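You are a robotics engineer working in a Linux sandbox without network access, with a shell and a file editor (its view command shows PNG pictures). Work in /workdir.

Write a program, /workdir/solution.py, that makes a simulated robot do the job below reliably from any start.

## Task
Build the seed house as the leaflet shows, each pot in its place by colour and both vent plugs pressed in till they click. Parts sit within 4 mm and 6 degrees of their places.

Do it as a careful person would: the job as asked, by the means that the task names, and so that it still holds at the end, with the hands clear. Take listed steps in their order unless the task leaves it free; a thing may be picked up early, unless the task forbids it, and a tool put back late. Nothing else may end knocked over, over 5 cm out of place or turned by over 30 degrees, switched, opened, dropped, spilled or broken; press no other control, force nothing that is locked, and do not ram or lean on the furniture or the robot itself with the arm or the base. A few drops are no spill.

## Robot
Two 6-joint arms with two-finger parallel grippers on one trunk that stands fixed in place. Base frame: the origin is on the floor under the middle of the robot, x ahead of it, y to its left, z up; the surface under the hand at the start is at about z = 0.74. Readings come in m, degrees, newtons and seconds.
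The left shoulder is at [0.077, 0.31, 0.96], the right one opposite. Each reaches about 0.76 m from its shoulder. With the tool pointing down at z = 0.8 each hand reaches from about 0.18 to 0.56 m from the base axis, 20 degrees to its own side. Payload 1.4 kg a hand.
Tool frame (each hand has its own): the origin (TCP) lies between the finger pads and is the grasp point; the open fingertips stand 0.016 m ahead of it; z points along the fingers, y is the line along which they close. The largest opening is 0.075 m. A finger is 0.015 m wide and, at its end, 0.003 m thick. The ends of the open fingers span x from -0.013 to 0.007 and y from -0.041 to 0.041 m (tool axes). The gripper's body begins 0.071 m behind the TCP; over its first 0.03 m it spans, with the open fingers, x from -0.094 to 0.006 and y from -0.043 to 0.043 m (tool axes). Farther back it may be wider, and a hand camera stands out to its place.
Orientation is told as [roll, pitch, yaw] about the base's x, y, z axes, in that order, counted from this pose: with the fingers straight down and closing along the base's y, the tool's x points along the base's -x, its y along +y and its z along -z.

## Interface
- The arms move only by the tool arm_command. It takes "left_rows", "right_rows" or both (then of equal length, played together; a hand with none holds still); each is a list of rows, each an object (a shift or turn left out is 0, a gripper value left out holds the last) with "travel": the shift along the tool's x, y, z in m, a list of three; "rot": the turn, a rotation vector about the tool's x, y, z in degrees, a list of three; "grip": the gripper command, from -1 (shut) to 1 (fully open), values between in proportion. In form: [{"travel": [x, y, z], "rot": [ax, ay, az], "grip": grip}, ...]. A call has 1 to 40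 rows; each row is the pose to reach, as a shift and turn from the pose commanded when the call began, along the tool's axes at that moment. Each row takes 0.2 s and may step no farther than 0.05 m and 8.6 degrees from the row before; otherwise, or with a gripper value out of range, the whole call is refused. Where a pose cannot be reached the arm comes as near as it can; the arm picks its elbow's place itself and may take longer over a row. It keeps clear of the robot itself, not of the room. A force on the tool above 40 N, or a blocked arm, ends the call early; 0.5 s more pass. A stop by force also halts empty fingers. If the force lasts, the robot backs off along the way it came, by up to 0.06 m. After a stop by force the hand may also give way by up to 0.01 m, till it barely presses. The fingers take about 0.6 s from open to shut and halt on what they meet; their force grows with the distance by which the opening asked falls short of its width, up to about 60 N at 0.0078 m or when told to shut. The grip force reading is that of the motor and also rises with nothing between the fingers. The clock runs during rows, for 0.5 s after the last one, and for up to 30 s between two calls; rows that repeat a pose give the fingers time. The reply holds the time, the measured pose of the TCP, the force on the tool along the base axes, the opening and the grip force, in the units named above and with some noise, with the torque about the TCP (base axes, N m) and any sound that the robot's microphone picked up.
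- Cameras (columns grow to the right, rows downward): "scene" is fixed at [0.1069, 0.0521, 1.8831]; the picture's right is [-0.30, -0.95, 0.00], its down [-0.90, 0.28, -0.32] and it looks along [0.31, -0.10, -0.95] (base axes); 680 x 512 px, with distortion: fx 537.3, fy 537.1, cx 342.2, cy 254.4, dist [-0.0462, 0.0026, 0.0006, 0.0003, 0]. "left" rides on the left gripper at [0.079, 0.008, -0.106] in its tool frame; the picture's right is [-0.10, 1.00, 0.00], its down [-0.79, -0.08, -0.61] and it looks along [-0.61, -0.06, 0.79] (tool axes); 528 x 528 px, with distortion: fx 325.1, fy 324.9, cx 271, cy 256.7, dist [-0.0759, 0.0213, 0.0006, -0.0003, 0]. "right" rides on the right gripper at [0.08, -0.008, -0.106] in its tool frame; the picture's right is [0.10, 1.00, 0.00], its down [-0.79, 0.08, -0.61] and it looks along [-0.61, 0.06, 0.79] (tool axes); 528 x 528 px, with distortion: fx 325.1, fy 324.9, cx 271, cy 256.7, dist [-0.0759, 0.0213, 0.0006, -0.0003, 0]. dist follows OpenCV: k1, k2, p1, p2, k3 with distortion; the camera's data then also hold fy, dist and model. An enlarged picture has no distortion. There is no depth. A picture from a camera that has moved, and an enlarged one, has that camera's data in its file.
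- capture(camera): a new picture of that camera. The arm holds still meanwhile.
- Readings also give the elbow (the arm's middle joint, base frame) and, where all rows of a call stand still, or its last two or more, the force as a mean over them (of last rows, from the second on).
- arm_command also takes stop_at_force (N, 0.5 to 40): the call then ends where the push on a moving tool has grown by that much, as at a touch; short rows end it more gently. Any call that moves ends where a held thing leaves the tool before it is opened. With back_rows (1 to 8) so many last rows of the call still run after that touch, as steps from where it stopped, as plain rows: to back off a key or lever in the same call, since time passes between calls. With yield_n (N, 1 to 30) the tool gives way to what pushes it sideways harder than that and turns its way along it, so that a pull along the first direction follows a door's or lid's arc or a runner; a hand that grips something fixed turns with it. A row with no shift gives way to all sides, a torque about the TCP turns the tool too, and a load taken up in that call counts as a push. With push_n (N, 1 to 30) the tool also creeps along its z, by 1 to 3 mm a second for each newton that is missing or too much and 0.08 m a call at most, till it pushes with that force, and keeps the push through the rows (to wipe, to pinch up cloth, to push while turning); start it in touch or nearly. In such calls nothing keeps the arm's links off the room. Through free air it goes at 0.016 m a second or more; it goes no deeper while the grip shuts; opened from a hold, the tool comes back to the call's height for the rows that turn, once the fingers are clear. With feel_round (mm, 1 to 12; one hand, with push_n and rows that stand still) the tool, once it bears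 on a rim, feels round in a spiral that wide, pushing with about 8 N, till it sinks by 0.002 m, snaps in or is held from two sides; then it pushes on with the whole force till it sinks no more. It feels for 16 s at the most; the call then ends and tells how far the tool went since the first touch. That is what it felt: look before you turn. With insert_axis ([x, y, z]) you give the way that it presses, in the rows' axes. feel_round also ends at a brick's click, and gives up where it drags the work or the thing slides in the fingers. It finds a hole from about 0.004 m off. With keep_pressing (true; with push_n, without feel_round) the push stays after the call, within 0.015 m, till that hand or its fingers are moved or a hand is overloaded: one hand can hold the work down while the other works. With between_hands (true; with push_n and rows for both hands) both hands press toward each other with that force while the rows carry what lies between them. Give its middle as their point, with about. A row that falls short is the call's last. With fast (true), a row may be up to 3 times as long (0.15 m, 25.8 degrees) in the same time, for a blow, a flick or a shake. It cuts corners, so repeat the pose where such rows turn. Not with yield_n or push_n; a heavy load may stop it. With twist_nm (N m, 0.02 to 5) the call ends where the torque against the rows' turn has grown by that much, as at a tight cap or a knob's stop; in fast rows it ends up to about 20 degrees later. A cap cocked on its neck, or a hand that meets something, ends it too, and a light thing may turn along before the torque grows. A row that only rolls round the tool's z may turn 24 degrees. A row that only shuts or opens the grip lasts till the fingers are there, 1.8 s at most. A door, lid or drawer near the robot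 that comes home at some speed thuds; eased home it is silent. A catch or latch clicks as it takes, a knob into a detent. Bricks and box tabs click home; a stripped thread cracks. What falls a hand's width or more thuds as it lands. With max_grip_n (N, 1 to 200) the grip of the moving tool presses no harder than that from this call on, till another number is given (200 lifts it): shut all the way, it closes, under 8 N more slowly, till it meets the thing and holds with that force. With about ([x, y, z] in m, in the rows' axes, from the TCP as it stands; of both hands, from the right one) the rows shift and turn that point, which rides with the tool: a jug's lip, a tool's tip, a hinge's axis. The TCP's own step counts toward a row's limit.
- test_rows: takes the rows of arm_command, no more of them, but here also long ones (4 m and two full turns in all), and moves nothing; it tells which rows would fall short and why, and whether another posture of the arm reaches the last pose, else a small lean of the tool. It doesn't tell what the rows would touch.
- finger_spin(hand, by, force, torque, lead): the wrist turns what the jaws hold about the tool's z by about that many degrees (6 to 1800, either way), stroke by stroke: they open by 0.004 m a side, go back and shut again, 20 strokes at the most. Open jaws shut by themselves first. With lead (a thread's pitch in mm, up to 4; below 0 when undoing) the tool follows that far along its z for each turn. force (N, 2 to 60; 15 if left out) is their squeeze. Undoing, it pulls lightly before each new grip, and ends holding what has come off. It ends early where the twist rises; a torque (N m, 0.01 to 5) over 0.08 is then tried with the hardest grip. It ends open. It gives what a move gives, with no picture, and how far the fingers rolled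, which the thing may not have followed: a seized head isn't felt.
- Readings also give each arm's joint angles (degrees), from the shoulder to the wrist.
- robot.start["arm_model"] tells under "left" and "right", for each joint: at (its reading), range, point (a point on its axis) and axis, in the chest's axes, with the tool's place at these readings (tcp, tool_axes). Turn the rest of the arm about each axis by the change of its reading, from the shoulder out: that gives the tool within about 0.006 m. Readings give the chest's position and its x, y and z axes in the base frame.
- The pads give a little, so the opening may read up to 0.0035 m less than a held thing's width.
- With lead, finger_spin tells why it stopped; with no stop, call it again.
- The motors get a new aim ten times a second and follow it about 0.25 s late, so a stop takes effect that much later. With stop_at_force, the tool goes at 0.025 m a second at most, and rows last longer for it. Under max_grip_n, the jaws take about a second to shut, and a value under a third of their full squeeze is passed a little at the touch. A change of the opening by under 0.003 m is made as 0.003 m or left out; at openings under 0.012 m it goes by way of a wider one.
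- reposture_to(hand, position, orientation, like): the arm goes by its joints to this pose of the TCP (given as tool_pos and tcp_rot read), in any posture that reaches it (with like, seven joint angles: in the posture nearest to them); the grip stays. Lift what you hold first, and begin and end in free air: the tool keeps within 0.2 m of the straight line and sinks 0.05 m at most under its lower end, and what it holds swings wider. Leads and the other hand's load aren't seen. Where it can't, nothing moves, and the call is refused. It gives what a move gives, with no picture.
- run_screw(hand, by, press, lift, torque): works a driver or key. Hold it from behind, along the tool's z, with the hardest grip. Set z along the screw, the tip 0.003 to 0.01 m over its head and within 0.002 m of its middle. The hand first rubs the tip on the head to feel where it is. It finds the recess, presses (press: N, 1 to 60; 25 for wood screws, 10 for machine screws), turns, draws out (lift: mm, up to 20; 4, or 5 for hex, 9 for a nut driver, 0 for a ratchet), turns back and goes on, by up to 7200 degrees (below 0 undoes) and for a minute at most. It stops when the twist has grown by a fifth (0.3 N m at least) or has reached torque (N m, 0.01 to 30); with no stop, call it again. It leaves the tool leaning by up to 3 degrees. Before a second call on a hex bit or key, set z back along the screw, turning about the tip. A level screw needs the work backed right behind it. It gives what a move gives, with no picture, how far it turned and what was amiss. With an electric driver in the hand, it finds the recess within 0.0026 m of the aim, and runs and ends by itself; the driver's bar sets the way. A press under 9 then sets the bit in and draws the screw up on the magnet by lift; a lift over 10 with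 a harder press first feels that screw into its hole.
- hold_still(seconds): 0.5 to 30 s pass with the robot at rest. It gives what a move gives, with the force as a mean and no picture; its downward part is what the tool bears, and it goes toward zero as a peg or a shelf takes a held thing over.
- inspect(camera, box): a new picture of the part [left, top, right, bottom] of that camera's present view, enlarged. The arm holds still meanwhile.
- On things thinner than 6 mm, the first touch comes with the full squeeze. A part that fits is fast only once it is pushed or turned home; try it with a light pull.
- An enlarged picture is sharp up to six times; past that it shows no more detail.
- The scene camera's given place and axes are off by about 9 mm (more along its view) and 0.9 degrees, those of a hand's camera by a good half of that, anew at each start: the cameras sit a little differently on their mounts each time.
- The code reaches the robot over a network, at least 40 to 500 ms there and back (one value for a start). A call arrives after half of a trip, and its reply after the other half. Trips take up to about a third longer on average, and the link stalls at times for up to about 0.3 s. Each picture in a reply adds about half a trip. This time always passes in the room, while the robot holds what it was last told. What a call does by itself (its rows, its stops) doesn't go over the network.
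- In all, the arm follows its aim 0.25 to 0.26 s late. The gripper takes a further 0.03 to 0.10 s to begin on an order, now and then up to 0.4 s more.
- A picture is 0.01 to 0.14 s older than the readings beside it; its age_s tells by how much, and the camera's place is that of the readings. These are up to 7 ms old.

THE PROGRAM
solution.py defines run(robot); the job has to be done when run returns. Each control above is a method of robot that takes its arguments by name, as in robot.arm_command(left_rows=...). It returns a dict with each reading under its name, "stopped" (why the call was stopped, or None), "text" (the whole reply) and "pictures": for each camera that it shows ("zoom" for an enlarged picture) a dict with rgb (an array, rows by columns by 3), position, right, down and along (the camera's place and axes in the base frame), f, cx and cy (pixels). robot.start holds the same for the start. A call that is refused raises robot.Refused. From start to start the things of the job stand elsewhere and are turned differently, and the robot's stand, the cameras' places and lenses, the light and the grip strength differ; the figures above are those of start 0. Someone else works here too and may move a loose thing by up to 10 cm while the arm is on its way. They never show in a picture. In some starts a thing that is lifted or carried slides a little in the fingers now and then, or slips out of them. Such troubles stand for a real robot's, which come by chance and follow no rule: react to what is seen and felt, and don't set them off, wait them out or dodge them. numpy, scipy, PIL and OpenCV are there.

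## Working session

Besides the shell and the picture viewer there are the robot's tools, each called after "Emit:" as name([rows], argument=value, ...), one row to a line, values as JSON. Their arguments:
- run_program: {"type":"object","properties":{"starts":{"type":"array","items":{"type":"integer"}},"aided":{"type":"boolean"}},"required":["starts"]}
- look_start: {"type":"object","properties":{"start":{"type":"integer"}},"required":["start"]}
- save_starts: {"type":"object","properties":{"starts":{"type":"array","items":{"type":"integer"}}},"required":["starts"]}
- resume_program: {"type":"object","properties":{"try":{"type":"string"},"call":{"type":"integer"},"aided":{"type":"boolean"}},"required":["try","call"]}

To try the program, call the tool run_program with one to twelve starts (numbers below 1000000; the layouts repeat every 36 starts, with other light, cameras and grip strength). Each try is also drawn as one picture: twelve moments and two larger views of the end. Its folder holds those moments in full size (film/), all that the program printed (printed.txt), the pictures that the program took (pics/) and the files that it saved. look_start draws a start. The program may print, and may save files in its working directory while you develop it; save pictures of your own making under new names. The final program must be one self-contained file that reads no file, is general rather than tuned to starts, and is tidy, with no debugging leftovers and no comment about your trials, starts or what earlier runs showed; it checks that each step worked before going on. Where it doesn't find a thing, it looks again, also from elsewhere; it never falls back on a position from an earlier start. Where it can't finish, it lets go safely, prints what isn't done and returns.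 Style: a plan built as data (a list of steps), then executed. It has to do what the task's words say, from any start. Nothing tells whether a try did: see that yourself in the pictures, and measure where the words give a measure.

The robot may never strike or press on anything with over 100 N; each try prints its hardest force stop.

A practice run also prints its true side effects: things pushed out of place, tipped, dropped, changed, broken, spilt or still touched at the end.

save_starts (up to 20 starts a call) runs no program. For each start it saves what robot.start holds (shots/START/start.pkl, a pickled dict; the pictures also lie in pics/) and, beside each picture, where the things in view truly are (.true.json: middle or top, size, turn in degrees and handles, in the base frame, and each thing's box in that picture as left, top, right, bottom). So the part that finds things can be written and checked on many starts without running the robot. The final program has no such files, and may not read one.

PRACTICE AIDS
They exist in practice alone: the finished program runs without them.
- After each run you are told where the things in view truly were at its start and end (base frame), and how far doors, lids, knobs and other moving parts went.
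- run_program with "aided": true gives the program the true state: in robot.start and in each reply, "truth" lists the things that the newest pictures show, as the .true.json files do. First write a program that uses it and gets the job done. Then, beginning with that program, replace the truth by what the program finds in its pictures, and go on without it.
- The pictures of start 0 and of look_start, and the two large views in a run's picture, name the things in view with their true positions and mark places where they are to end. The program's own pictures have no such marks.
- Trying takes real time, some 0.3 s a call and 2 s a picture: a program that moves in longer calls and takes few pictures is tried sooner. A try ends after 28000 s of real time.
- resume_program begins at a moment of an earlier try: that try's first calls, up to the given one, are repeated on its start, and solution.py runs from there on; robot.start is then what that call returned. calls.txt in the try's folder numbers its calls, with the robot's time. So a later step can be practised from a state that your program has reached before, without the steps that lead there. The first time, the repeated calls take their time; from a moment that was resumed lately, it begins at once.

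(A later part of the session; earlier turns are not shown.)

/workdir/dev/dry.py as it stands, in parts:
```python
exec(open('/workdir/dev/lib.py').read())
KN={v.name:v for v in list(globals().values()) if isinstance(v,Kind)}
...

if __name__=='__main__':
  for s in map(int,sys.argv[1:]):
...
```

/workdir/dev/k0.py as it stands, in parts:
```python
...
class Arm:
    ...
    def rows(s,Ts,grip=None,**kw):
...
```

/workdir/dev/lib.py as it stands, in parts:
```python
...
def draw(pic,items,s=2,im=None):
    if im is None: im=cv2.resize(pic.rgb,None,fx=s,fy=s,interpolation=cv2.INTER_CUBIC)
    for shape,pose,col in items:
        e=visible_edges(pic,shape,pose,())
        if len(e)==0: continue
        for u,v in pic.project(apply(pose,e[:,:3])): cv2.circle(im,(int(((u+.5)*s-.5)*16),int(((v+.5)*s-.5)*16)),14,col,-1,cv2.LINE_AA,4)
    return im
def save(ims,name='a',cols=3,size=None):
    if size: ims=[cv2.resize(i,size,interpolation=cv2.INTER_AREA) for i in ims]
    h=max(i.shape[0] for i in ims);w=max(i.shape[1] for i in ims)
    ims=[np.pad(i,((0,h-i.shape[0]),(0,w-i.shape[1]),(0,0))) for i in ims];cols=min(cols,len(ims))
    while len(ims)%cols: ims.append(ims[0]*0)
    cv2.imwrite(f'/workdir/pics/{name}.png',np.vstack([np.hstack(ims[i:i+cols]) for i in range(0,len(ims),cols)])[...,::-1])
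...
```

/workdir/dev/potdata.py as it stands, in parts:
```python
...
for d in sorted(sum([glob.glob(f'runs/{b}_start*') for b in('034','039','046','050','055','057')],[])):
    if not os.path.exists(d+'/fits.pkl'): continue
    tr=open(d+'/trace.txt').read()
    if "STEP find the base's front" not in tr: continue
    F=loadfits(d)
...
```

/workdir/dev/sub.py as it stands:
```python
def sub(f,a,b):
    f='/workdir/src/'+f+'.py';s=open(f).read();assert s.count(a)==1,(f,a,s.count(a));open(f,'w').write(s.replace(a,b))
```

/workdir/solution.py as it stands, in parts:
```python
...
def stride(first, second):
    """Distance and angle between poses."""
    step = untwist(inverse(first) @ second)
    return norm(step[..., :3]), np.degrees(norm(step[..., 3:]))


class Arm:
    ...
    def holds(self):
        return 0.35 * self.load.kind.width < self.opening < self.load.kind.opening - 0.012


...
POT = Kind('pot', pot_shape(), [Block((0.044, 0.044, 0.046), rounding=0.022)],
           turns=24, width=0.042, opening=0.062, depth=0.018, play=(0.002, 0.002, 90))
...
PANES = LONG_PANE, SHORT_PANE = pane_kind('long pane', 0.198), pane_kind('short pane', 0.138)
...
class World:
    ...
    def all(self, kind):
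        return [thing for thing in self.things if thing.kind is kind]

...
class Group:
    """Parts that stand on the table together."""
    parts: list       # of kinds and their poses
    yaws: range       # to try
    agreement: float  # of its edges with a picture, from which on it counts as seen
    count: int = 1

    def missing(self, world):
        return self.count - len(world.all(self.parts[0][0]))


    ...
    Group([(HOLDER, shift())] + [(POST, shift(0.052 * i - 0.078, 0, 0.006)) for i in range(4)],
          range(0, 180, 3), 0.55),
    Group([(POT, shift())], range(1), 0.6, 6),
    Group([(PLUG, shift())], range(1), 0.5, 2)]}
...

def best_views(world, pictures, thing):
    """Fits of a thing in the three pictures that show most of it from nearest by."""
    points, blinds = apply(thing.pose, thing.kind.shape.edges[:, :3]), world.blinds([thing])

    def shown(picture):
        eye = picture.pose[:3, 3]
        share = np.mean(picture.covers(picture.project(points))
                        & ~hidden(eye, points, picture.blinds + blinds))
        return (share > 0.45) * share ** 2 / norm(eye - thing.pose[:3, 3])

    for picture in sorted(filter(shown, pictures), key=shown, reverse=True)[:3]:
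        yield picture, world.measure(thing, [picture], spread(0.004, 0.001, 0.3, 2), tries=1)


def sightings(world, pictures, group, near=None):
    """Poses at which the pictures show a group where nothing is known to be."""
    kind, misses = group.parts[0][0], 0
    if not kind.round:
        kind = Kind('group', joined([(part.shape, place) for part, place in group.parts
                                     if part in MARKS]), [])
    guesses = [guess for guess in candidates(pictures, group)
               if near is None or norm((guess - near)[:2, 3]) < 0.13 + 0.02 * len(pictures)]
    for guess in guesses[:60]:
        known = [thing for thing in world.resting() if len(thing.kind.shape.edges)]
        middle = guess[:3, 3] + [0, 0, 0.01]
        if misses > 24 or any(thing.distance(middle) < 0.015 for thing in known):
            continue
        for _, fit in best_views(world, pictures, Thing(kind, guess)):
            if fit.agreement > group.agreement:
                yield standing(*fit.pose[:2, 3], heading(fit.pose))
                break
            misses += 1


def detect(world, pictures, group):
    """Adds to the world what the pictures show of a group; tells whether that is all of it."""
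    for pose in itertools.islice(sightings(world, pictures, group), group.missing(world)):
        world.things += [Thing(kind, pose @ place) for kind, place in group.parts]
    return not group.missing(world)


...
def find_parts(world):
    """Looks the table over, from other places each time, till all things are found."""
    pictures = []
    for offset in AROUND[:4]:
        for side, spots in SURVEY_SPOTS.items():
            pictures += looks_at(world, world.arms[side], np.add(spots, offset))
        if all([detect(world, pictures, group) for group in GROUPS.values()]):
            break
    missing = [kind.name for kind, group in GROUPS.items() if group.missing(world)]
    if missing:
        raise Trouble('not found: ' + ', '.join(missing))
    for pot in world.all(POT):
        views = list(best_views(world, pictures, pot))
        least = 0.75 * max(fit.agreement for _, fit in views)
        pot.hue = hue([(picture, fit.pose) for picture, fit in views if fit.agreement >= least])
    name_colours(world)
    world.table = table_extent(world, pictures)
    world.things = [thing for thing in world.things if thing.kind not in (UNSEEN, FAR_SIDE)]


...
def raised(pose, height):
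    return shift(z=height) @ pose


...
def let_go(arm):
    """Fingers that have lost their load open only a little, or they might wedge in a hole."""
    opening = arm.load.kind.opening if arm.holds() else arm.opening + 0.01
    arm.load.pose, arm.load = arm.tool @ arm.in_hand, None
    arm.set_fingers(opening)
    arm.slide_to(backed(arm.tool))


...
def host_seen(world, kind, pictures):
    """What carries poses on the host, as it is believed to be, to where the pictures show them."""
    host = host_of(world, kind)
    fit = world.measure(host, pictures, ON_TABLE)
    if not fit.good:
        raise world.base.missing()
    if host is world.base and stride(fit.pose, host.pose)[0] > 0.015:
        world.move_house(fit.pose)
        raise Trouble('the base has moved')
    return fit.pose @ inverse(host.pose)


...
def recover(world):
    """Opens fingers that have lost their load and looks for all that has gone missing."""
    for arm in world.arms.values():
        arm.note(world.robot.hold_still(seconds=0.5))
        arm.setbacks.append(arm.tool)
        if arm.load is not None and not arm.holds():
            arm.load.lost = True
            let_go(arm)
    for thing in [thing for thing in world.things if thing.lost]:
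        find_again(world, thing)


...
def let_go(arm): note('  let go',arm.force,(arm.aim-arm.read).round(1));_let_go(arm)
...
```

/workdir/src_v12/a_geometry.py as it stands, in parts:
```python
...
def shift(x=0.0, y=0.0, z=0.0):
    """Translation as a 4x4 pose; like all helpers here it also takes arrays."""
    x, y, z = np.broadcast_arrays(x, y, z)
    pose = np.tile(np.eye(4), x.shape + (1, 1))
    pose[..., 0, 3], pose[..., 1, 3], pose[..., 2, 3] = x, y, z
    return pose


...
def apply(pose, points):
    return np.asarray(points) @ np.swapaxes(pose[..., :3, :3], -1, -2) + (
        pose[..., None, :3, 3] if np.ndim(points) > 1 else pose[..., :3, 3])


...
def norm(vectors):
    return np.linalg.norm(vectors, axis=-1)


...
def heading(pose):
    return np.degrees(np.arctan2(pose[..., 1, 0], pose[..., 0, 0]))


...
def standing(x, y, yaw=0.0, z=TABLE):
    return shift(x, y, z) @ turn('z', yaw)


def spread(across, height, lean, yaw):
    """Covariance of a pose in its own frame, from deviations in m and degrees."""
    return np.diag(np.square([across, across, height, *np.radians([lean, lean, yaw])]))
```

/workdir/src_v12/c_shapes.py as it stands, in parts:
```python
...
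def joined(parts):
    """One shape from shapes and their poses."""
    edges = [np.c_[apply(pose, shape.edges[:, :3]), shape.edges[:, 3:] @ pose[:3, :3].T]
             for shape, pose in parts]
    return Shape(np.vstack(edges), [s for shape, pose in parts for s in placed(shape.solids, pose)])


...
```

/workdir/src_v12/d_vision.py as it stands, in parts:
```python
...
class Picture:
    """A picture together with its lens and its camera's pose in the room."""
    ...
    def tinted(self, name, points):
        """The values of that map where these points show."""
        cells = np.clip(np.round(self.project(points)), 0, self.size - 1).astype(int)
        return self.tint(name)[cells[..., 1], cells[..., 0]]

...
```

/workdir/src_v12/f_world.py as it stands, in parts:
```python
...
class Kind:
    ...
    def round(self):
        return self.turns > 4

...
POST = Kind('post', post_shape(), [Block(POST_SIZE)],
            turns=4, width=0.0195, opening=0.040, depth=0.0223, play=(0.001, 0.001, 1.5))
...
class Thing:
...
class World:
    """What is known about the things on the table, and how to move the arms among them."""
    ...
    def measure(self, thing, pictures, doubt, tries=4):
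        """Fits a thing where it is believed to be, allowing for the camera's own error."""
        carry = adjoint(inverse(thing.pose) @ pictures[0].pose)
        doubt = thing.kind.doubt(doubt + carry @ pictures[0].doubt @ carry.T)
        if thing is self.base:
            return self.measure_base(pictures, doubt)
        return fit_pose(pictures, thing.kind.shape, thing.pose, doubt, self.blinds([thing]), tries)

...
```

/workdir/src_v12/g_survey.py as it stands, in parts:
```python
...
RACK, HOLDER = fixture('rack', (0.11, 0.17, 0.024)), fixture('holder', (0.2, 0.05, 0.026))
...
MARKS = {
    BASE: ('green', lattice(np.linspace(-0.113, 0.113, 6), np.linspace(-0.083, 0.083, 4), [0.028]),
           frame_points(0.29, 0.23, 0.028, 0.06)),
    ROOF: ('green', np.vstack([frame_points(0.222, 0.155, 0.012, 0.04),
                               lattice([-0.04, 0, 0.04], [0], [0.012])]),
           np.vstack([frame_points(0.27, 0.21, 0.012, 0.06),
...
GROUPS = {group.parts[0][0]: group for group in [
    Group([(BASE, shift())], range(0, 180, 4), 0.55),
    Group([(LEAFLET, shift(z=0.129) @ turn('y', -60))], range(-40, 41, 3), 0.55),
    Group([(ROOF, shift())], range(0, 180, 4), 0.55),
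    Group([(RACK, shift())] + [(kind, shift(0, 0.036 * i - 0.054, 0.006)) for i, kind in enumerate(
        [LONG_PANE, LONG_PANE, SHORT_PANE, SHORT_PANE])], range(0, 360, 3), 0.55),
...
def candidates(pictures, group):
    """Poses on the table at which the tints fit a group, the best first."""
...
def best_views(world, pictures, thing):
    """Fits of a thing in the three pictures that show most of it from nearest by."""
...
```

```bash
cd /workdir; grep -n "TAKE post" runs/064_start207/trace.txt; tail -n 150 runs/064_start207/trace.txt | grep -v "fit ? " | cut -c1-150 | head -90
```

```text
238: 241 TAKE post right cost 0.02 lean 10 [ 0.46 -0.44] -> [ 0.43 -0.17  0.75]
260: 266 TAKE post right cost 0.04 lean 20 [ 0.51 -0.46] -> [0.39 0.04 0.75]
289: 298 TAKE post right cost 0.02 lean 10 [ 0.41 -0.42] -> [0.24 0.01 0.75]
314: 328 TAKE post right cost 0.04 lean 0 [ 0.36 -0.39] -> [ 0.28 -0.2   0.75]
333: 368 TAKE post right cost 0.01 lean 5 [ 0.39 -0.41] -> [ 0.28 -0.2   0.75]
 260       fit post 0.9 143 [-0.   0.  -0.2  0.  -0.1 -0. ] #133
 260    obs [-3.3  0.2  6.7 -0.1  1.  -0.4] new [-0.   0.  -0.2] miss [-0.   0.7 -0.3] 
 261    dip [-1.3  0.1  2.1]
 262       fit post 0.94 126 [-0.6  0.   0.2  0.   0.5  0. ] #135
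 262    obs [-0.8  1.  -4.   0.3  0.2 -0.4] new [-0.6  0.   0.2] miss [-2.8  0.7 -0.3] IN
 263    home True [-0.6 -0.   0.2 -0.   0.2  0.1]
 263   let go [4.3 2.3 5.3] [-0.1  1.1  0.6 -0.5  0.5 -0.4]
 266       fit post 0.97 145 [-0.3  0.5 -0.6 -0.1  0.1  0.1] #138
 266   SEATED post [-0.3  0.5 -0.6 -0.1  0.1  0.1]
 266 TAKE post right cost 0.04 lean 20 [ 0.51 -0.46] -> [0.39 0.04 0.75]
 266 STATE s266
 269       fit post 0.94 136 [-12.2   9.9  -1.3   0.7   0.1   1.8] #139
 272       fit post 0.93 139 [-0.6 -0.3 -0.4 -0.2 -0.   0.4] #140
 274   closed 0.0193 off [ 1.9 -0.  -0.3  0.1 -0.3  0. ]
 276       fit post 0.93 140 [ 0.  -2.1  1.3 -1.1 -0.8 -0. ] #141
 276   turn cost 0.01 [ 46.  44.  73.  46. -13.  34.]
 279       fit post 0.89 141 [0.2 0.3 0.4 0.1 0.2 0. ] #142
 279    obs [ 7.9 -5.5 17.4 -0.1 -0.2  0.3] new [0.2 0.3 0.4] miss [13.4 -1.4  0.2] 
 286       fit post 0.89 142 [0.  0.1 0.1 0.1 0.1 0. ] #144
 286    obs [-1.4 -0.8  5.6 -0.6  0.8 -0.4] new [0.  0.1 0.1] miss [ 0.4  0.5 -0.3] 
 287    dip [-5.  -5.8  2.9]
 288       fit post 0.84 141 [-0.4  0.  -0.7  0.   0.2 -0. ] #146
 288    obs [-1.4  1.6 -0.4 -0.3  0.4 -0.4] new [-0.4  0.  -0.7] miss [-1.5  1.6 -0.3] 
 292       fit post 0.9 142 [ 0.4  0.1  0.7  0.1 -0.2 -0. ] #148
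 292    obs [-1.5 -0.4  6.  -0.2  0.1  0.2] new [0.4 0.1 0.7] miss [0.4 1.  0.1] 
 293    dip [-1.7 -2.4  1.7]
 294       fit post 0.89 123 [-0.6  0.   0.2  0.   0.4 -0. ] #150
 294    obs [ 0.1 -0.5 -6.5  0.5 -0.6  0.2] new [-0.6  0.   0.2] miss [-2.1 -2.1  0.1] IN
 295    home True [-0.2 -1.   2.1  0.  -0.  -0. ]
 295   let go [6.3 8.  1.9] [-0.3 -1.   1.4 -1.3  0.3  0.1]
 298       fit post 0.95 139 [ 0.1  0.4  2.1 -0.3  0.7  0. ] #153
 298   SEATED post [ 0.1  0.4  2.1 -0.3  0.7  0. ]
 298 TAKE post right cost 0.02 lean 10 [ 0.41 -0.42] -> [0.24 0.01 0.75]
 298 STATE s298
 301       fit post 0.92 131 [-11.5  11.9  -1.3   0.4  -0.2   2.5] #154
 304       fit post 0.92 143 [-0.5  1.  -0.3  0.1  0.1 -0.4] #155
 306   closed 0.0193 off [-2.1  0.   2.7  0.   0.3  0. ]
 308       fit post 0.92 138 [-0.6 -1.1  0.2 -0.5  0.2  0. ] #156
 308   turn cost 0.01 [ 59.  27. 101.  45.   6. -40.]
 311       fit post 0.91 138 [-0.2  0.1 -0.1  0.1  0.   0. ] #157
 311    obs [-0.3 -1.1 18.5 -0.2 -0.   0.4] new [-0.2  0.1 -0.1] miss [ 7.  -7.4  0.3] 
 319       fit post 0.88 139 [-0.   0.  -0.1  0.  -0.1  0. ] #159
 319    obs [-2.8  1.7  3.9  0.7  0.5  0.5] new [-0.   0.  -0.1] miss [-1.2  0.4  0.3] 
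 322       fit post 0.87 139 [-0.  0. -0.  0. -0.  0.] #161
 322    obs [-1.9  1.8  7.4  0.9  0.8  0.4] new [-0.  0. -0.] miss [ 1.1 -0.8  0.3] 
 323    dip [-0.2 -1.8  1.4]
 324       fit post 0.93 122 [-0.8  0.   0.3  0.   0.6  0. ] #163
 324    obs [ 0.2 -0.7 -6.6  0.   0.2  0.6] new [-0.8  0.   0.3] miss [-2.6  1.7  0.4] IN
 325    home True [ 0.3 -0.1  2.4  0.1  0.1  0.1]
 325   let go [-0.6  0.   5.5] [ 0.   1.4  0.7 -1.  -0.4  0.5]
 328       fit post 0.95 144 [0.3 0.2 1.8 0.  0.9 0.1] #166
 328   SEATED post [0.3 0.2 1.8 0.  0.9 0.1]
 328 TAKE post right cost 0.04 lean 0 [ 0.36 -0.39] -> [ 0.28 -0.2   0.75]
 328 STATE s328
 332       fit post 0.28 190 [-22.8  -3.4   0.3  -0.1   0.2   0.5] #167
 332   TROUBLE the post is not where it was
 336       fit post 0.41 127 [  2.6 -31.3  -0.3  -0.2  -0.4  -2.1] #168
 338       fit post 0.38 126 [ 33.9 -13.7  -2.7   0.3   0.1  -1.7] #169
 340       fit post 0.42 106 [ 2.7 -5.3 -0.3  0.1  0.   1. ] #170
 342       fit post 0.32 171 [-6.   4.6  0.1  0.1  0.1  1.2] #171
 344       fit post 0.5 28 [ 4.8 -1.3 -0.3  0.1 -0.1  1.3] #172
 349       fit post 0.53 97 [ 28.1 -12.6  -2.5   0.1   0.1   0.2] #173
 351       fit post 0.45 112 [-3.3  1.2  0.5 -0.   0.  -0.3] #174
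 353       fit post 0.46 99 [-4.7  3.1  0.4 -0.  -0.  -0.8] #175
 355       fit post 0.43 132 [ 3.4  5.7  0.3 -0.1  0.1  0.7] #176
 357       fit post 0.47 132 [ 2.8  0.5 -0.1  0.  -0.   0.2] #177
 357   TROUBLE the post is not to be found
 364       fit post 0.48 115 [  0.8 -30.    1.2   0.3   0.2  -0.2] #178
 366       fit post 0.53 121 [  2.9 -24.3   0.1   0.2   0.    2.6] #179
 368       fit post 0.61 62 [-26.6   6.9   0.1  -0.1  -0.1   0.8] #180
 368   FOUND post [0.386, -0.411, 0.746] 0.0
 368 TAKE post right cost 0.01 lean 5 [ 0.39 -0.41] -> [ 0.28 -0.2   0.75]
 368 STATE s368
 371       fit post 0.35 188 [-13.3 -13.7   0.5  -0.4  -0.2   2.7] #181
 371   TROUBLE the post is not where it was
 375       fit post 0.48 117 [  6.3 -33.8   0.6   0.3   0.1  -1.8] #182
 377       fit post 0.44 117 [-11.9 -20.   -0.    0.2  -0.1   0.4] #183
 379       fit post 0.48 106 [ 11.9 -25.4   0.2   0.3   0.2   0.3] #184
 381       fit post 0.33 64 [-17.7  -2.3   0.2  -0.1  -0.3   1. ] #185
 383       fit post 0.42 109 [ 12.7 -30.1   0.3   0.4   0.2   0. ] #186
 388       fit post 0.42 159 [ 6.9 12.8  0.5 -0.   0.   0. ] #187
 390       fit post 0.43 129 [ 3.1  5.5  0.1 -0.1  0.1 -0.7] #188
 392       fit post 0.4 139 [ 8.5  8.   0.1 -0.1  0.1  0.7] #189
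 394       fit post 0.44 137 [-0.9  6.3  0.8 -0.   0.   0.5] #190
 396       fit post 0.39 133 [ 0.9  2.5  0.1 -0.  -0.  -0.8] #191
 396   TROUBLE the post is not to be found
 403       fit post 0.37 95 [-22.7  20.7   1.7   0.3  -0.1   1.8] #192
 405       fit post 0.38 141 [12.6 13.6 -0.  -0.  -0.1  1.9] #193
 407       fit post 0.48 128 [-14.6  -8.6   0.8   0.7  -0.1   1.4] #194
 409       fit post 0.59 164 [-16.1  22.2   2.3   2.3   0.4   0.9] #195
```

View /workdir/runs/064_start207/film.png

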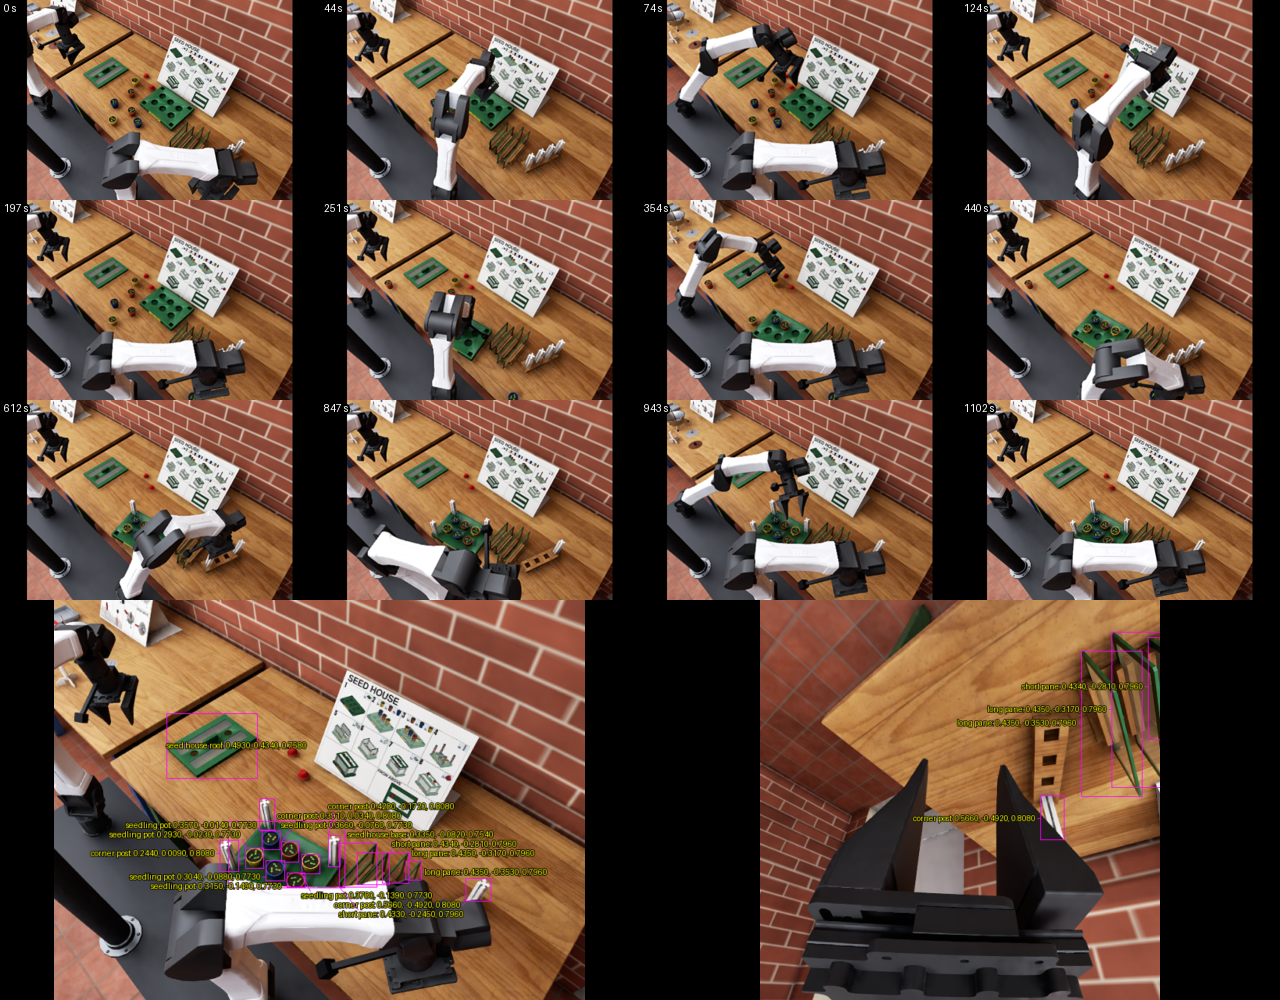

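```bash
cd /workdir; cat > dev/rows.py <<'E'
exec(open('dev/lib.py').read())
import re
def survey(run):
    tr=open(run+'/trace.txt').read()
    a=tr.index('STEP find the parts');b=tr.index("STEP find the base's front")
    ids=[int(x) for x in re.findall(r'#(\d+)',tr[a:b])]
    f=open(run+'/fits.pkl','rb');pics={}
    for i in range(max(ids)+1):
        e=pickle.load(f)
        if i>=min(ids):
            p=Picture.__new__(Picture);p.__dict__.update(e['pics'][0]);p.maps={}
            k=tuple(p.pose[:3,3].round(4))
            if k not in pics: p.rgb=cv2.imdecode(p.rgb,1);pics[k]=p
    return list(pics.values())
def believed(run):
    ss=sorted(glob.glob(run+'/s*.pkl'),key=lambda s:int(re.findall(r's(\d+)\.pkl',s)[0]))
    for s in ss:
        st=pickle.load(open(s,'rb'));d={t['kind']:t['pose'] for t in st['things']}
        if 'holder' in d: return d
def shows(pics,kind,pose):
    tint,on,off=MARKS[kind]
    pts=apply(pose,on)
    v=np.array([p.tinted(tint,pts) for p in pics])
    return v
if __name__=='__main__':
  for run in sys.argv[1:]:
    pics=survey(run);d=believed(run);out=[]
    for K,ax,pitch in((HOLDER,0,.052),(RACK,1,.036)):
        g=GROUPS[K];base=d[K.name]
        for k in(0,-1,1):
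            pose=base@shift(*(np.eye(3)[ax]*pitch*k))
            out.append(' '.join('%4.1f'%shows(pics,kd,pose@pl).mean(1).sum() for kd,pl in g.parts[1:]))
    print(run[5:],len(pics),' | '.join(out))
    if len(sys.argv)==2:
        save([draw(p,[(POST.shape,d['holder']@pl,(255,0,255)) for _,pl in GROUPS[HOLDER].parts[1:]],1) for p in pics[:9]],cols=3,size=(440,440))
E
time python3 dev/rows.py runs/064_start207; grep -n "STEP find the parts" -A22 runs/064_start207/trace.txt | cut -c1-110; python3 dev/rows.py runs/062_start* runs/064_start201
```

```text
064_start207 8  3.0  3.0  3.0 -3.0 |  3.0  3.0  3.0  3.0 |  3.0  3.0 -3.0 -2.0 |  2.9  3.0  2.6  1.9 | -2.9  2.9  3.0  2.6 |  3.0  1.4  1.9 -1.9
21:  37 STEP find the parts cpu 10
22-  57       fit ? 0.98 94 [ 6.4 -3.9  5.3 -0.1 -0.2  1.3] #15
23-  57       fit ? 0.83 305 [ 1.4  5.  -0.6  0.1  0.  -2.6] #16
24-  57       fit ? 0.76 1221 [ 2.7 -2.2 -2.7 -0.3  0.1 -1.9] #17
25-  57       fit ? 0.47 727 [-15.8   7.4   3.2   0.    0.3   1.6] #18
26-  57       fit ? 0.45 523 [-11.8   5.    1.6   0.2   0.1   0.9] #19
27-  57       fit ? 0.49 612 [-12.9   1.2   2.1  -0.    0.2   2.6] #20
28-  57       fit ? 0.41 687 [-9.2  5.9  2.2  0.1  0.3 -1.3] #21
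29-  57       fit ? 0.47 506 [-9.8  9.4  1.   0.   0.   2.2] #22
30-  57       fit ? 0.63 555 [-11.6   7.1   0.9   0.1  -0.1   1.2] #23
31-  57       fit pot 0.86 88 [ 1.2  1.2  0.6  0.1 -0.   0. ] #24
32-  57       fit pot 0.93 73 [-0.8 -0.8  0.2  0.  -0.  -0. ] #25
33-  57       fit pot 0.84 95 [ 0.5 -4.6  0.   0.   0.   0. ] #26
34-  57       fit pot 0.85 88 [-5.2  3.5 -0.5  0.1  0.1  0. ] #27
35-  57       fit pot 0.89 85 [-0.5 -3.9 -0.2  0.   0.1 -0. ] #28
36-  57       fit pot 0.94 85 [ 0.5  0.6  0.1  0.   0.  -0. ] #29
37-  57       fit plug 0.55 73 [-2.7  0.6 -0.3  0.   0.  -0. ] #30
38-  57       fit plug 0.57 70 [ 0.5 -1.7  0.2 -0.  -0.   0. ] #31
39-  57       fit pot 0.85 88 [ 0.1  0.   0.4  0.  -0.   0. ] #32
40-  57       fit pot 0.95 61 [ 2.3 -3.8 -0.3 -0.1 -0.1  0. ] #33
41-  57       fit pot 0.59 49 [ 1.8  2.8 -0.2  0.  -0.   0. ] #34
42-  57       fit pot 0.93 73 [-0.  -0.   0.2  0.  -0.  -0. ] #35
43-  57       fit pot 0.79 72 [ 3.3  2.3  0.1  0.  -0.   0. ] #36
062_start182 7  2.0  2.0  2.0  1.2 | -1.0  2.0  2.0  2.0 |  2.0  2.0  1.2 -1.0 |  1.0  1.0  0.9  0.6 | -1.0  1.0  1.0  0.9 |  1.0  0.6  0.6 -1.9
062_start183 8  2.8  1.6  1.6  2.0 | -3.0  2.8  1.6  1.6 |  1.6  1.6  2.0 -1.8 |  1.5  1.9  2.8  2.2 | -2.0  1.5  2.2  2.8 |  1.9  1.2  2.2  0.2
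062_start186 8  1.0  2.0  2.0  2.0 | -1.0  1.0  2.0  2.0 |  2.0  2.0  2.0 -3.0 |  0.5  0.8  1.4  1.1 | -2.0  0.5  1.0  1.4 |  0.8  0.1  1.1 -2.8
062_start192 7  1.0  2.0  2.0  2.0 | -0.4  1.0  2.0  2.0 |  2.0  2.0  2.0 -2.0 |  2.0  1.9  1.1  2.2 | -2.0  2.0  1.8  1.1 |  1.9  0.8  2.2 -0.6
062_start193 10  1.0  1.6  0.6  1.0 | -2.0  1.0  1.6  0.6 |  1.6  0.6  1.0 -1.0 |  0.4  0.6  4.6  2.6 | -3.4  0.4  0.5  4.6 |  0.6  3.0  2.6 -3.9
062_start194 6  1.6  2.0  2.0  2.0 | -1.0  1.6  2.0  2.0 |  2.0  2.0  2.0 -1.0 |  1.1  0.9  1.0  1.2 | -1.5  1.1  0.8  1.0 |  0.9  0.2  1.2 -1.8
062_start195 8  1.0  1.4  2.0  2.0 | -0.6  1.0  1.4  2.0 |  1.4  2.0  2.0  0.0 |  2.0  2.1  2.5  3.5 | -2.1  2.0  2.0  2.5 |  2.1  1.6  3.5 -1.5
062_start196 10  3.0  3.0  3.0  3.0 | -1.8  3.0  3.0  3.0 |  3.0  3.0  3.0 -2.0 |  2.2  2.1  2.1  1.6 | -2.6  2.2  2.0  2.1 |  2.1  1.1  1.6 -3.4
062_start197 8  2.0  2.0  2.0  1.0 | -2.0  2.0  2.0  2.0 |  2.0  2.0  1.0 -1.0 |  1.8  1.4  1.2  1.0 | -2.2  1.8  1.4  1.2 |  1.4  0.4  1.0 -2.8
062_start198 7  2.0  2.0  1.0  1.0 | -1.6  2.0  2.0  1.0 |  2.0  1.0  1.0 -1.2 |  2.0  1.4  2.2  2.0 | -2.1  2.0  1.0  2.2 |  1.4  1.0  2.0  1.5
062_start199 8  3.0  3.0  3.0  3.0 | -3.0  3.0  3.0  3.0 |  3.0  3.0  3.0 -3.0 |  2.5  2.8  3.0  2.2 | -2.4  2.5  2.9  3.0 |  2.8  1.8  2.2  0.4
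062_start200 7  1.2  2.0  2.0  2.0 | -1.0  1.2  2.0  2.0 |  2.0  2.0  2.0 -1.6 |  0.4  0.1  1.0  0.2 | -1.5  0.4  0.0  1.0 |  0.1  0.0  0.2 -1.5
064_start201 13  1.4  2.0  2.0  1.6 | -1.4  1.4  2.0  2.0 |  2.0  2.0  1.6 -3.0 |  1.4  1.8  1.8  2.9 | -1.5  1.4  2.0  1.8 |  1.8  0.5  2.9 -4.1
real	0m1.068s
user	0m1.104s
sys	0m0.103s
```

View /workdir/pics/a.png

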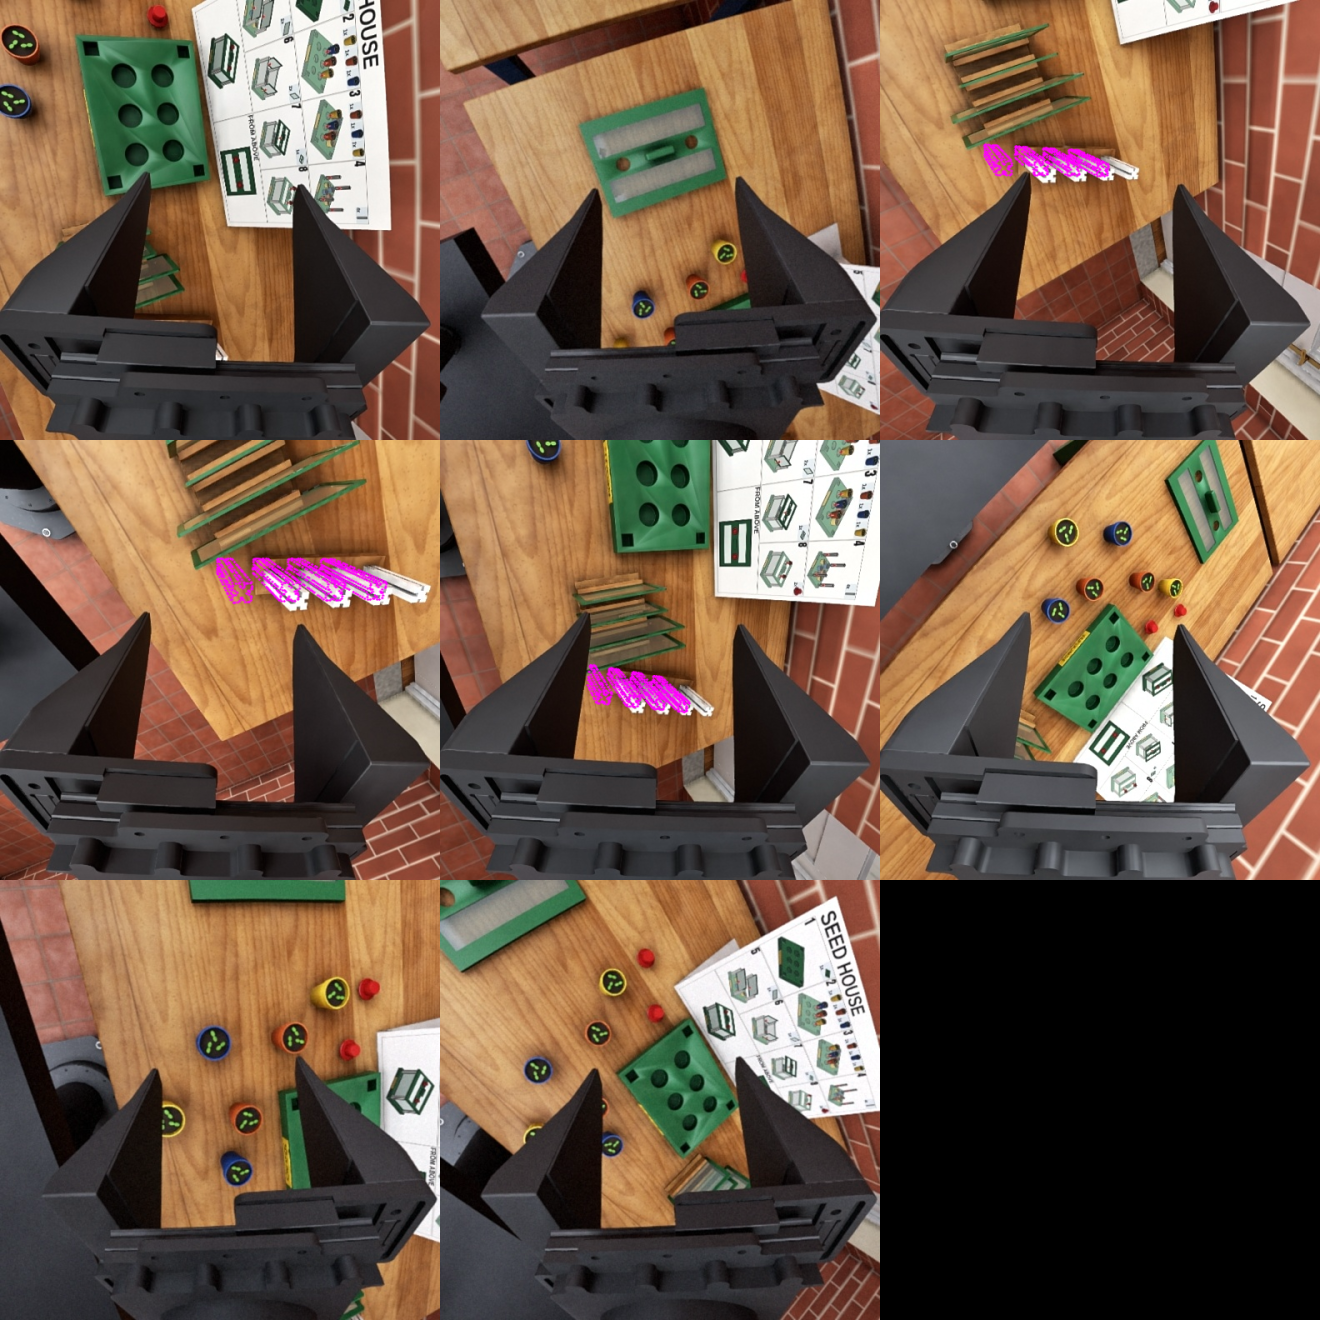

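```bash
cd /workdir; cat > dev/rows2.py <<'E'
src=open('dev/rows.py').read().split("if __name__")[0];exec(src)
def posts_of(run):
    f=open(run+'/trace.txt').read()
class R:
    Refused=Exception
def world0():
    W=World.__new__(World);W.things=[];W.arms={};W.base=None;return W
for run in sys.argv[1:]:
    try: pics=survey(run);d=believed(run)
    except Exception as e: print(run,'skip');continue
    W=world0();line=run[5:]
    for K in(HOLDER,RACK):
        g=GROUPS[K];kind=Kind('group',joined([(p.shape,pl) for p,pl in g.parts if p in MARKS]),[])
        guess=[c for c in candidates(pics,g) if norm((c-d[K.name])[:2,3])<.09][0]
        views=[p for p,_ in best_views(W,pics,Thing(kind,guess))]
        line+=' |%s'%K.name[0]
        for s in((.004,.009) if K is HOLDER else (.009,)):
            fits=[W.measure(Thing(kind,guess),[p],spread(s,.001,.3,2),tries=1) for p in views]
            first=next((f for f in fits if f.agreement>.55),None)
            line+=' ['+' '.join('%.2f'%f.agreement for f in fits)+']'
            if first:
                pose=standing(*first.pose[:2,3],heading(first.pose))
                line+=' d%.0f t%.1f'%(1e3*norm((pose-d[K.name])[:2,3]),min(shows(pics,kd,pose@pl).mean(1).sum() for kd,pl in g.parts[1:]))
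    print(line,flush=True)
E
ls -d runs/05[57]_start* | wc -l; export OMP_NUM_THREADS=1; time (python3 dev/rows2.py runs/064_start* runs/062_start* runs/055_start1[56]* > /tmp/o1 & python3 dev/rows2.py runs/057_start* runs/055_start1[7-9]* > /tmp/o2; wait); cat /tmp/o1 /tmp/o2
```

```text
24
064_start201 |h [0.82 0.79] d0 t1.4 [0.82 0.78] d0 t1.4 |r [0.73 0.80 0.70] d0 t1.4
064_start207 |h [0.55 0.52 0.68] d55 t2.8 [0.82 0.80 0.83] d65 t3.0 |r [0.75 0.76 0.60] d0 t1.9
062_start182 |h [0.84 0.82] d0 t1.2 [0.83 0.82] d0 t1.2 |r [0.80] d0 t0.6
062_start183 |h [0.77 0.83] d0 t1.6 [0.77 0.82] d0 t1.6 |r [0.74 0.69 0.66] d1 t1.5
062_start186 |h [0.76 0.75] d0 t1.0 [0.76 0.75] d0 t1.0 |r [0.59 0.62] d0 t0.8
062_start192 |h [0.85 0.85] d0 t1.0 [0.85 0.84] d0 t1.0 |r [0.77 0.73] d0 t1.4
062_start193 |h [0.80] d0 t0.6 [0.81] d0 t0.6 |r [0.70 0.56 0.58] d0 t0.1
062_start194 |h [0.76 0.79] d0 t1.6 [0.76 0.79] d0 t1.6 |r [0.70] d0 t0.9
062_start195 |h [0.94 0.82] d0 t1.0 [0.94 0.66] d0 t1.0 |r [0.77 0.73 0.77] d0 t2.0
062_start196 |h [0.67 0.85 0.79] d0 t3.0 [0.66 0.85 0.78] d0 t3.0 |r [0.61 0.71 0.66] d0 t1.6
062_start197 |h [0.76 0.85] d0 t1.0 [0.76 0.85] d0 t1.0 |r [0.70 0.68] d0 t1.0
062_start198 |h [0.73 0.79] d15 t1.0 [0.84 0.80] d0 t1.0 |r [0.72 0.71 0.60] d1 t1.1
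062_start199 |h [0.79 0.84 0.81] d0 t3.0 [0.79 0.84 0.81] d0 t3.0 |r [0.65 0.66 0.66] d0 t2.2
062_start200 |h [0.83 0.81] d0 t1.2 [0.83 0.82] d0 t1.2 |r [0.78 0.65] d0 t0.1
055_start160 |h [0.70 0.84 0.50] d0 t3.0 [0.70 0.84 0.49] d0 t3.0 |r [0.72 0.69 0.74] d0 t2.9
055_start167 |h [0.84 0.85 0.86] d0 t2.4 [0.84 0.84 0.86] d0 t2.4 |r [0.78 0.73 0.74] d0 t3.0
057_start180 |h [0.83 0.80] d0 t1.4 [0.82 0.81] d0 t1.4 |r [0.63] d0 t1.0
057_start181 |h [0.67 0.84 0.79] d0 t2.0 [0.67 0.84 0.78] d0 t2.0 |r [0.73 0.71 0.69] d0 t1.8
057_start182 |h [0.85 0.82] d0 t1.2 [0.85 0.82] d0 t1.2 |r [0.81 0.59] d0 t0.8
057_start183 |h [0.82 0.82] d0 t1.6 [0.82 0.82] d0 t1.6 |r [0.74 0.68 0.67] d8 t1.5
057_start184 |h [0.76 0.80] d0 t1.0 [0.76 0.40] d0 t1.0 |r [0.60] d0 t0.0
057_start185 |h [0.82 0.65] d0 t2.0 [0.82 0.64] d0 t2.0 |r [0.73] d10 t0.1
057_start186 |h [0.78 0.73] d0 t1.0 [0.78 0.73] d0 t1.0 |r [0.59 0.62] d0 t0.5
057_start187 |h [0.81 0.69] d0 t1.0 [0.81 0.69] d0 t1.0 |r [0.62 0.84] d7 t-0.5
057_start188 |h [0.82 0.79 0.85] d0 t1.6 [0.82 0.80 0.85] d0 t1.6 |r [0.71 0.65 0.73] d0 t1.0
057_start189 |h [0.82 0.80] d0 t1.6 [0.82 0.62] d0 t1.6 |r [0.67 0.58 0.62] d0 t0.0
057_start190 |h [0.78 0.74] d0 t1.0 [0.78 0.62] d0 t1.0 |r [0.69 0.61 0.59] d0 t-0.5
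057_start191 |h [0.85 0.82 0.73] d0 t2.2 [0.85 0.82 0.74] d0 t2.2 |r [0.82 0.63 0.65] d0 t2.1
055_start170 |h [0.83 0.81] d0 t1.0 [0.83 0.81] d0 t1.0 |r [0.79] d0 t0.0
055_start171 |h [0.62 0.56] d3 t1.6 [0.75 0.77] d11 t1.4 |r [0.63 0.63] d4 t-0.2
055_start172 |h [0.78 0.79] d0 t1.0 [0.78 0.80] d0 t1.0 |r [0.68] d0 t0.0
055_start173 |h [0.68 0.75] d0 t1.0 [0.68 0.75] d0 t1.0 |r [0.65 0.63] d0 t1.4
055_start174 |h [0.79 0.84] d0 t1.0 [0.79 0.84] d0 t1.0 |r [0.65] d1 t1.2
055_start175 |h [0.82 0.80] d0 t1.2 [0.82 0.81] d0 t1.2 |r [0.73 0.78 0.80] d0 t2.2
055_start176 |h [0.85 0.70] d0 t1.6 [0.85 0.71] d0 t1.6 |r [0.66 0.62 0.58] d0 t1.5
055_start177 |h [0.73 0.77] d0 t1.0 [0.72 0.76] d0 t1.0 |r [0.65 0.73 0.64] d0 t0.4
055_start178 |h [0.73 0.79] d0 t2.0 [0.73 0.74] d0 t2.0 |r [0.66 0.75] d0 t0.9
055_start179 |h [0.85 0.76 0.76] d0 t3.0 [0.86 0.76 0.77] d0 t3.0 |r [0.50 0.60 0.61] d0 t-0.2
real	1m20.430s
user	2m19.120s
sys	0m1.260s
```

```bash
cd /workdir; python3 - <<'E'
exec(open('dev/sub.py').read())
sub('g_survey','''    count: int = 1

''','''    count: int = 1
    vagueness: float = 0.004  # of the place that its tints give; tall parts smear theirs

''')
sub('g_survey','''          range(0, 180, 3), 0.55),
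    Group([(POT''','''          range(0, 180, 3), 0.55, vagueness=0.009),
    Group([(POT''')
sub('g_survey','def best_views(world, pictures, thing):','def best_views(world, pictures, thing, vagueness):')
sub('g_survey','spread(0.004, 0.001, 0.3, 2), tries=1)','spread(vagueness, 0.001, 0.3, 2), tries=1)')
sub('g_survey','best_views(world, pictures, Thing(kind, guess)):','best_views(world, pictures, Thing(kind, guess), group.vagueness):')
sub('g_survey','list(best_views(world, pictures, pot))','list(best_views(world, pictures, pot, GROUPS[POT].vagueness))')
sub('h_skills','''    if host is world.base and stride(fit.pose, host.pose)[0] > 0.015:
''','''    far, angle = stride(fit.pose, host.pose)
    if host is world.base and (far > 0.015 or angle > 6):
''')
sub('j_plan','''        if arm.load is not None and not arm.holds():
            arm.load.lost = True
            let_go(arm)
''','''        if (thing := arm.load) and not arm.holds():
            thing.lost = True
            let_go(arm)
            if thing.kind in (POST, *PANES):  # it may have slid back into its stand
                thing.pose = raised(thing.pose, (arm.taken_from - thing.pose)[2, 3])
''')
E
cat src/[a-y]_*.py > solution.py; awk 'length>100' solution.py; diff dev/solution_v12.py solution.py; cat dev/dryall.sh
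cat > dev/rows3.py <<'E'
src=open('dev/rows.py').read().split("if __name__")[0];exec(src)
for run in sys.argv[1:]:
    pics=survey(run);W=World.__new__(World);W.things=[];W.arms={};W.base=None
    print(run,[detect(W,pics,g) for g in GROUPS.values()],[t.pose[:2,3].round(3).tolist() for t in W.all(POST)])
    pot=W.all(POT)[0];print(len(list(best_views(W,pics,pot,GROUPS[POT].vagueness))))
E
python3 dev/rows3.py runs/064_start207 runs/064_start201; python3 -m pyflakes solution.py 2>&1 | head
```

```text
1267a1268
>     vagueness: float = 0.004  # of the place that its tints give; tall parts smear theirs
1280c1281
<           range(0, 180, 3), 0.55),
---
>           range(0, 180, 3), 0.55, vagueness=0.009),
1324c1325
< def best_views(world, pictures, thing):
---
> def best_views(world, pictures, thing, vagueness):
1335c1336
<         yield picture, world.measure(thing, [picture], spread(0.004, 0.001, 0.3, 2), tries=1)
---
>         yield picture, world.measure(thing, [picture], spread(vagueness, 0.001, 0.3, 2), tries=1)
1351c1352
<         for _, fit in best_views(world, pictures, Thing(kind, guess)):
---
>         for _, fit in best_views(world, pictures, Thing(kind, guess), group.vagueness):
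1481c1482
<         views = list(best_views(world, pictures, pot))
---
>         views = list(best_views(world, pictures, pot, GROUPS[POT].vagueness))
1628,1631c1629,1632
<     thing = arm.load
<     thing.pose = arm.tool @ arm.in_hand
<     arm.load = None
<     arm.set_fingers(thing.kind.opening)
---
>     """Fingers that have lost their load open only a little, or they might wedge in a hole."""
>     opening = arm.load.kind.opening if arm.holds() else arm.opening + 0.01
>     arm.load.pose, arm.load = arm.tool @ arm.in_hand, None
>     arm.set_fingers(opening)
1799c1800,1801
<     if host is world.base and stride(fit.pose, host.pose)[0] > 0.015:
---
>     far, angle = stride(fit.pose, host.pose)
>     if host is world.base and (far > 0.015 or angle > 6):
1864d1865
<     arm.slide_to(raised(arm.tool, 0.025))
1887c1888,1889
<     points, offset = apply(seat, thing.kind.balls()[:, :3]), None
---
>     host = host_of(world, thing.kind)
>     points, place, offset = apply(seat, thing.kind.balls()[:, :3]), inverse(host.pose) @ seat, None
1888a1891
>         seat = host.pose @ place
1902c1905
<     thing.pose = seat @ offset
---
>     thing.pose = host.pose @ place @ offset
1908a1912
>     above = raised(seat, kind.depth + 0.02)
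1910c1914
<     world.travel(arm, arm.joints_for(raised(seat, kind.depth + 0.02) @ inverse(arm.in_hand)))
---
>     world.travel(arm, arm.joints_for(above @ inverse(arm.in_hand)))
1914c1918,1923
<     work_in(arm, observe)
---
>     try:
>         work_in(arm, observe)
>     except Trouble:
>         if arm.holds():  # straight out first, or the next move would drag the house along
>             arm.slide_to(raised(arm.tool, (above - arm.tool @ arm.in_hand)[2, 3]))
>         raise
2358,2359c2367,2368
<         if arm.load is not None and not arm.holds():
<             arm.load.lost = True
---
>         if (thing := arm.load) and not arm.holds():
>             thing.lost = True
2360a2370,2371
>             if thing.kind in (POST, *PANES):  # it may have slid back into its stand
>                 thing.pose = raised(thing.pose, (arm.taken_from - thing.pose)[2, 3])
#!/bin/bash
cd /workdir; export OMP_NUM_THREADS=1 OPENBLAS_NUM_THREADS=1
echo "$@" | tr ' ' '\n' | timeout 560 xargs -P2 -n3 python3 dev/dry.py 2>&1 | sort -n | sed -E 's/ p[ol][LR]0\.[0-5]\/[0-9]+ / /g;s/ p[ol][LR]0\.[0-5]\/[0-9]+ / /g;s/ p[ol][LR]0\.[0-5]\/[0-9]+ / /g;s/\[0.[0-9]+,0.[0-9],0.[012]\]//g'
runs/064_start207 [True, True, True, True, True, True, True] [[0.56, -0.495], [0.513, -0.474], [0.465, -0.453], [0.417, -0.433]]
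3
runs/064_start201 [True, True, True, True, True, True, True] [[0.352, -0.384], [0.401, -0.368], [0.451, -0.353], [0.501, -0.337]]
3
python3.13: No module named pyflakes
```

```bash
cd /workdir; cp solution.py dev/solution_v13.py; cp -r src src_v13; md5sum solution.py
```

```text
b76a79ee90b0d8be3c8cfc5ab18788be  solution.py
```

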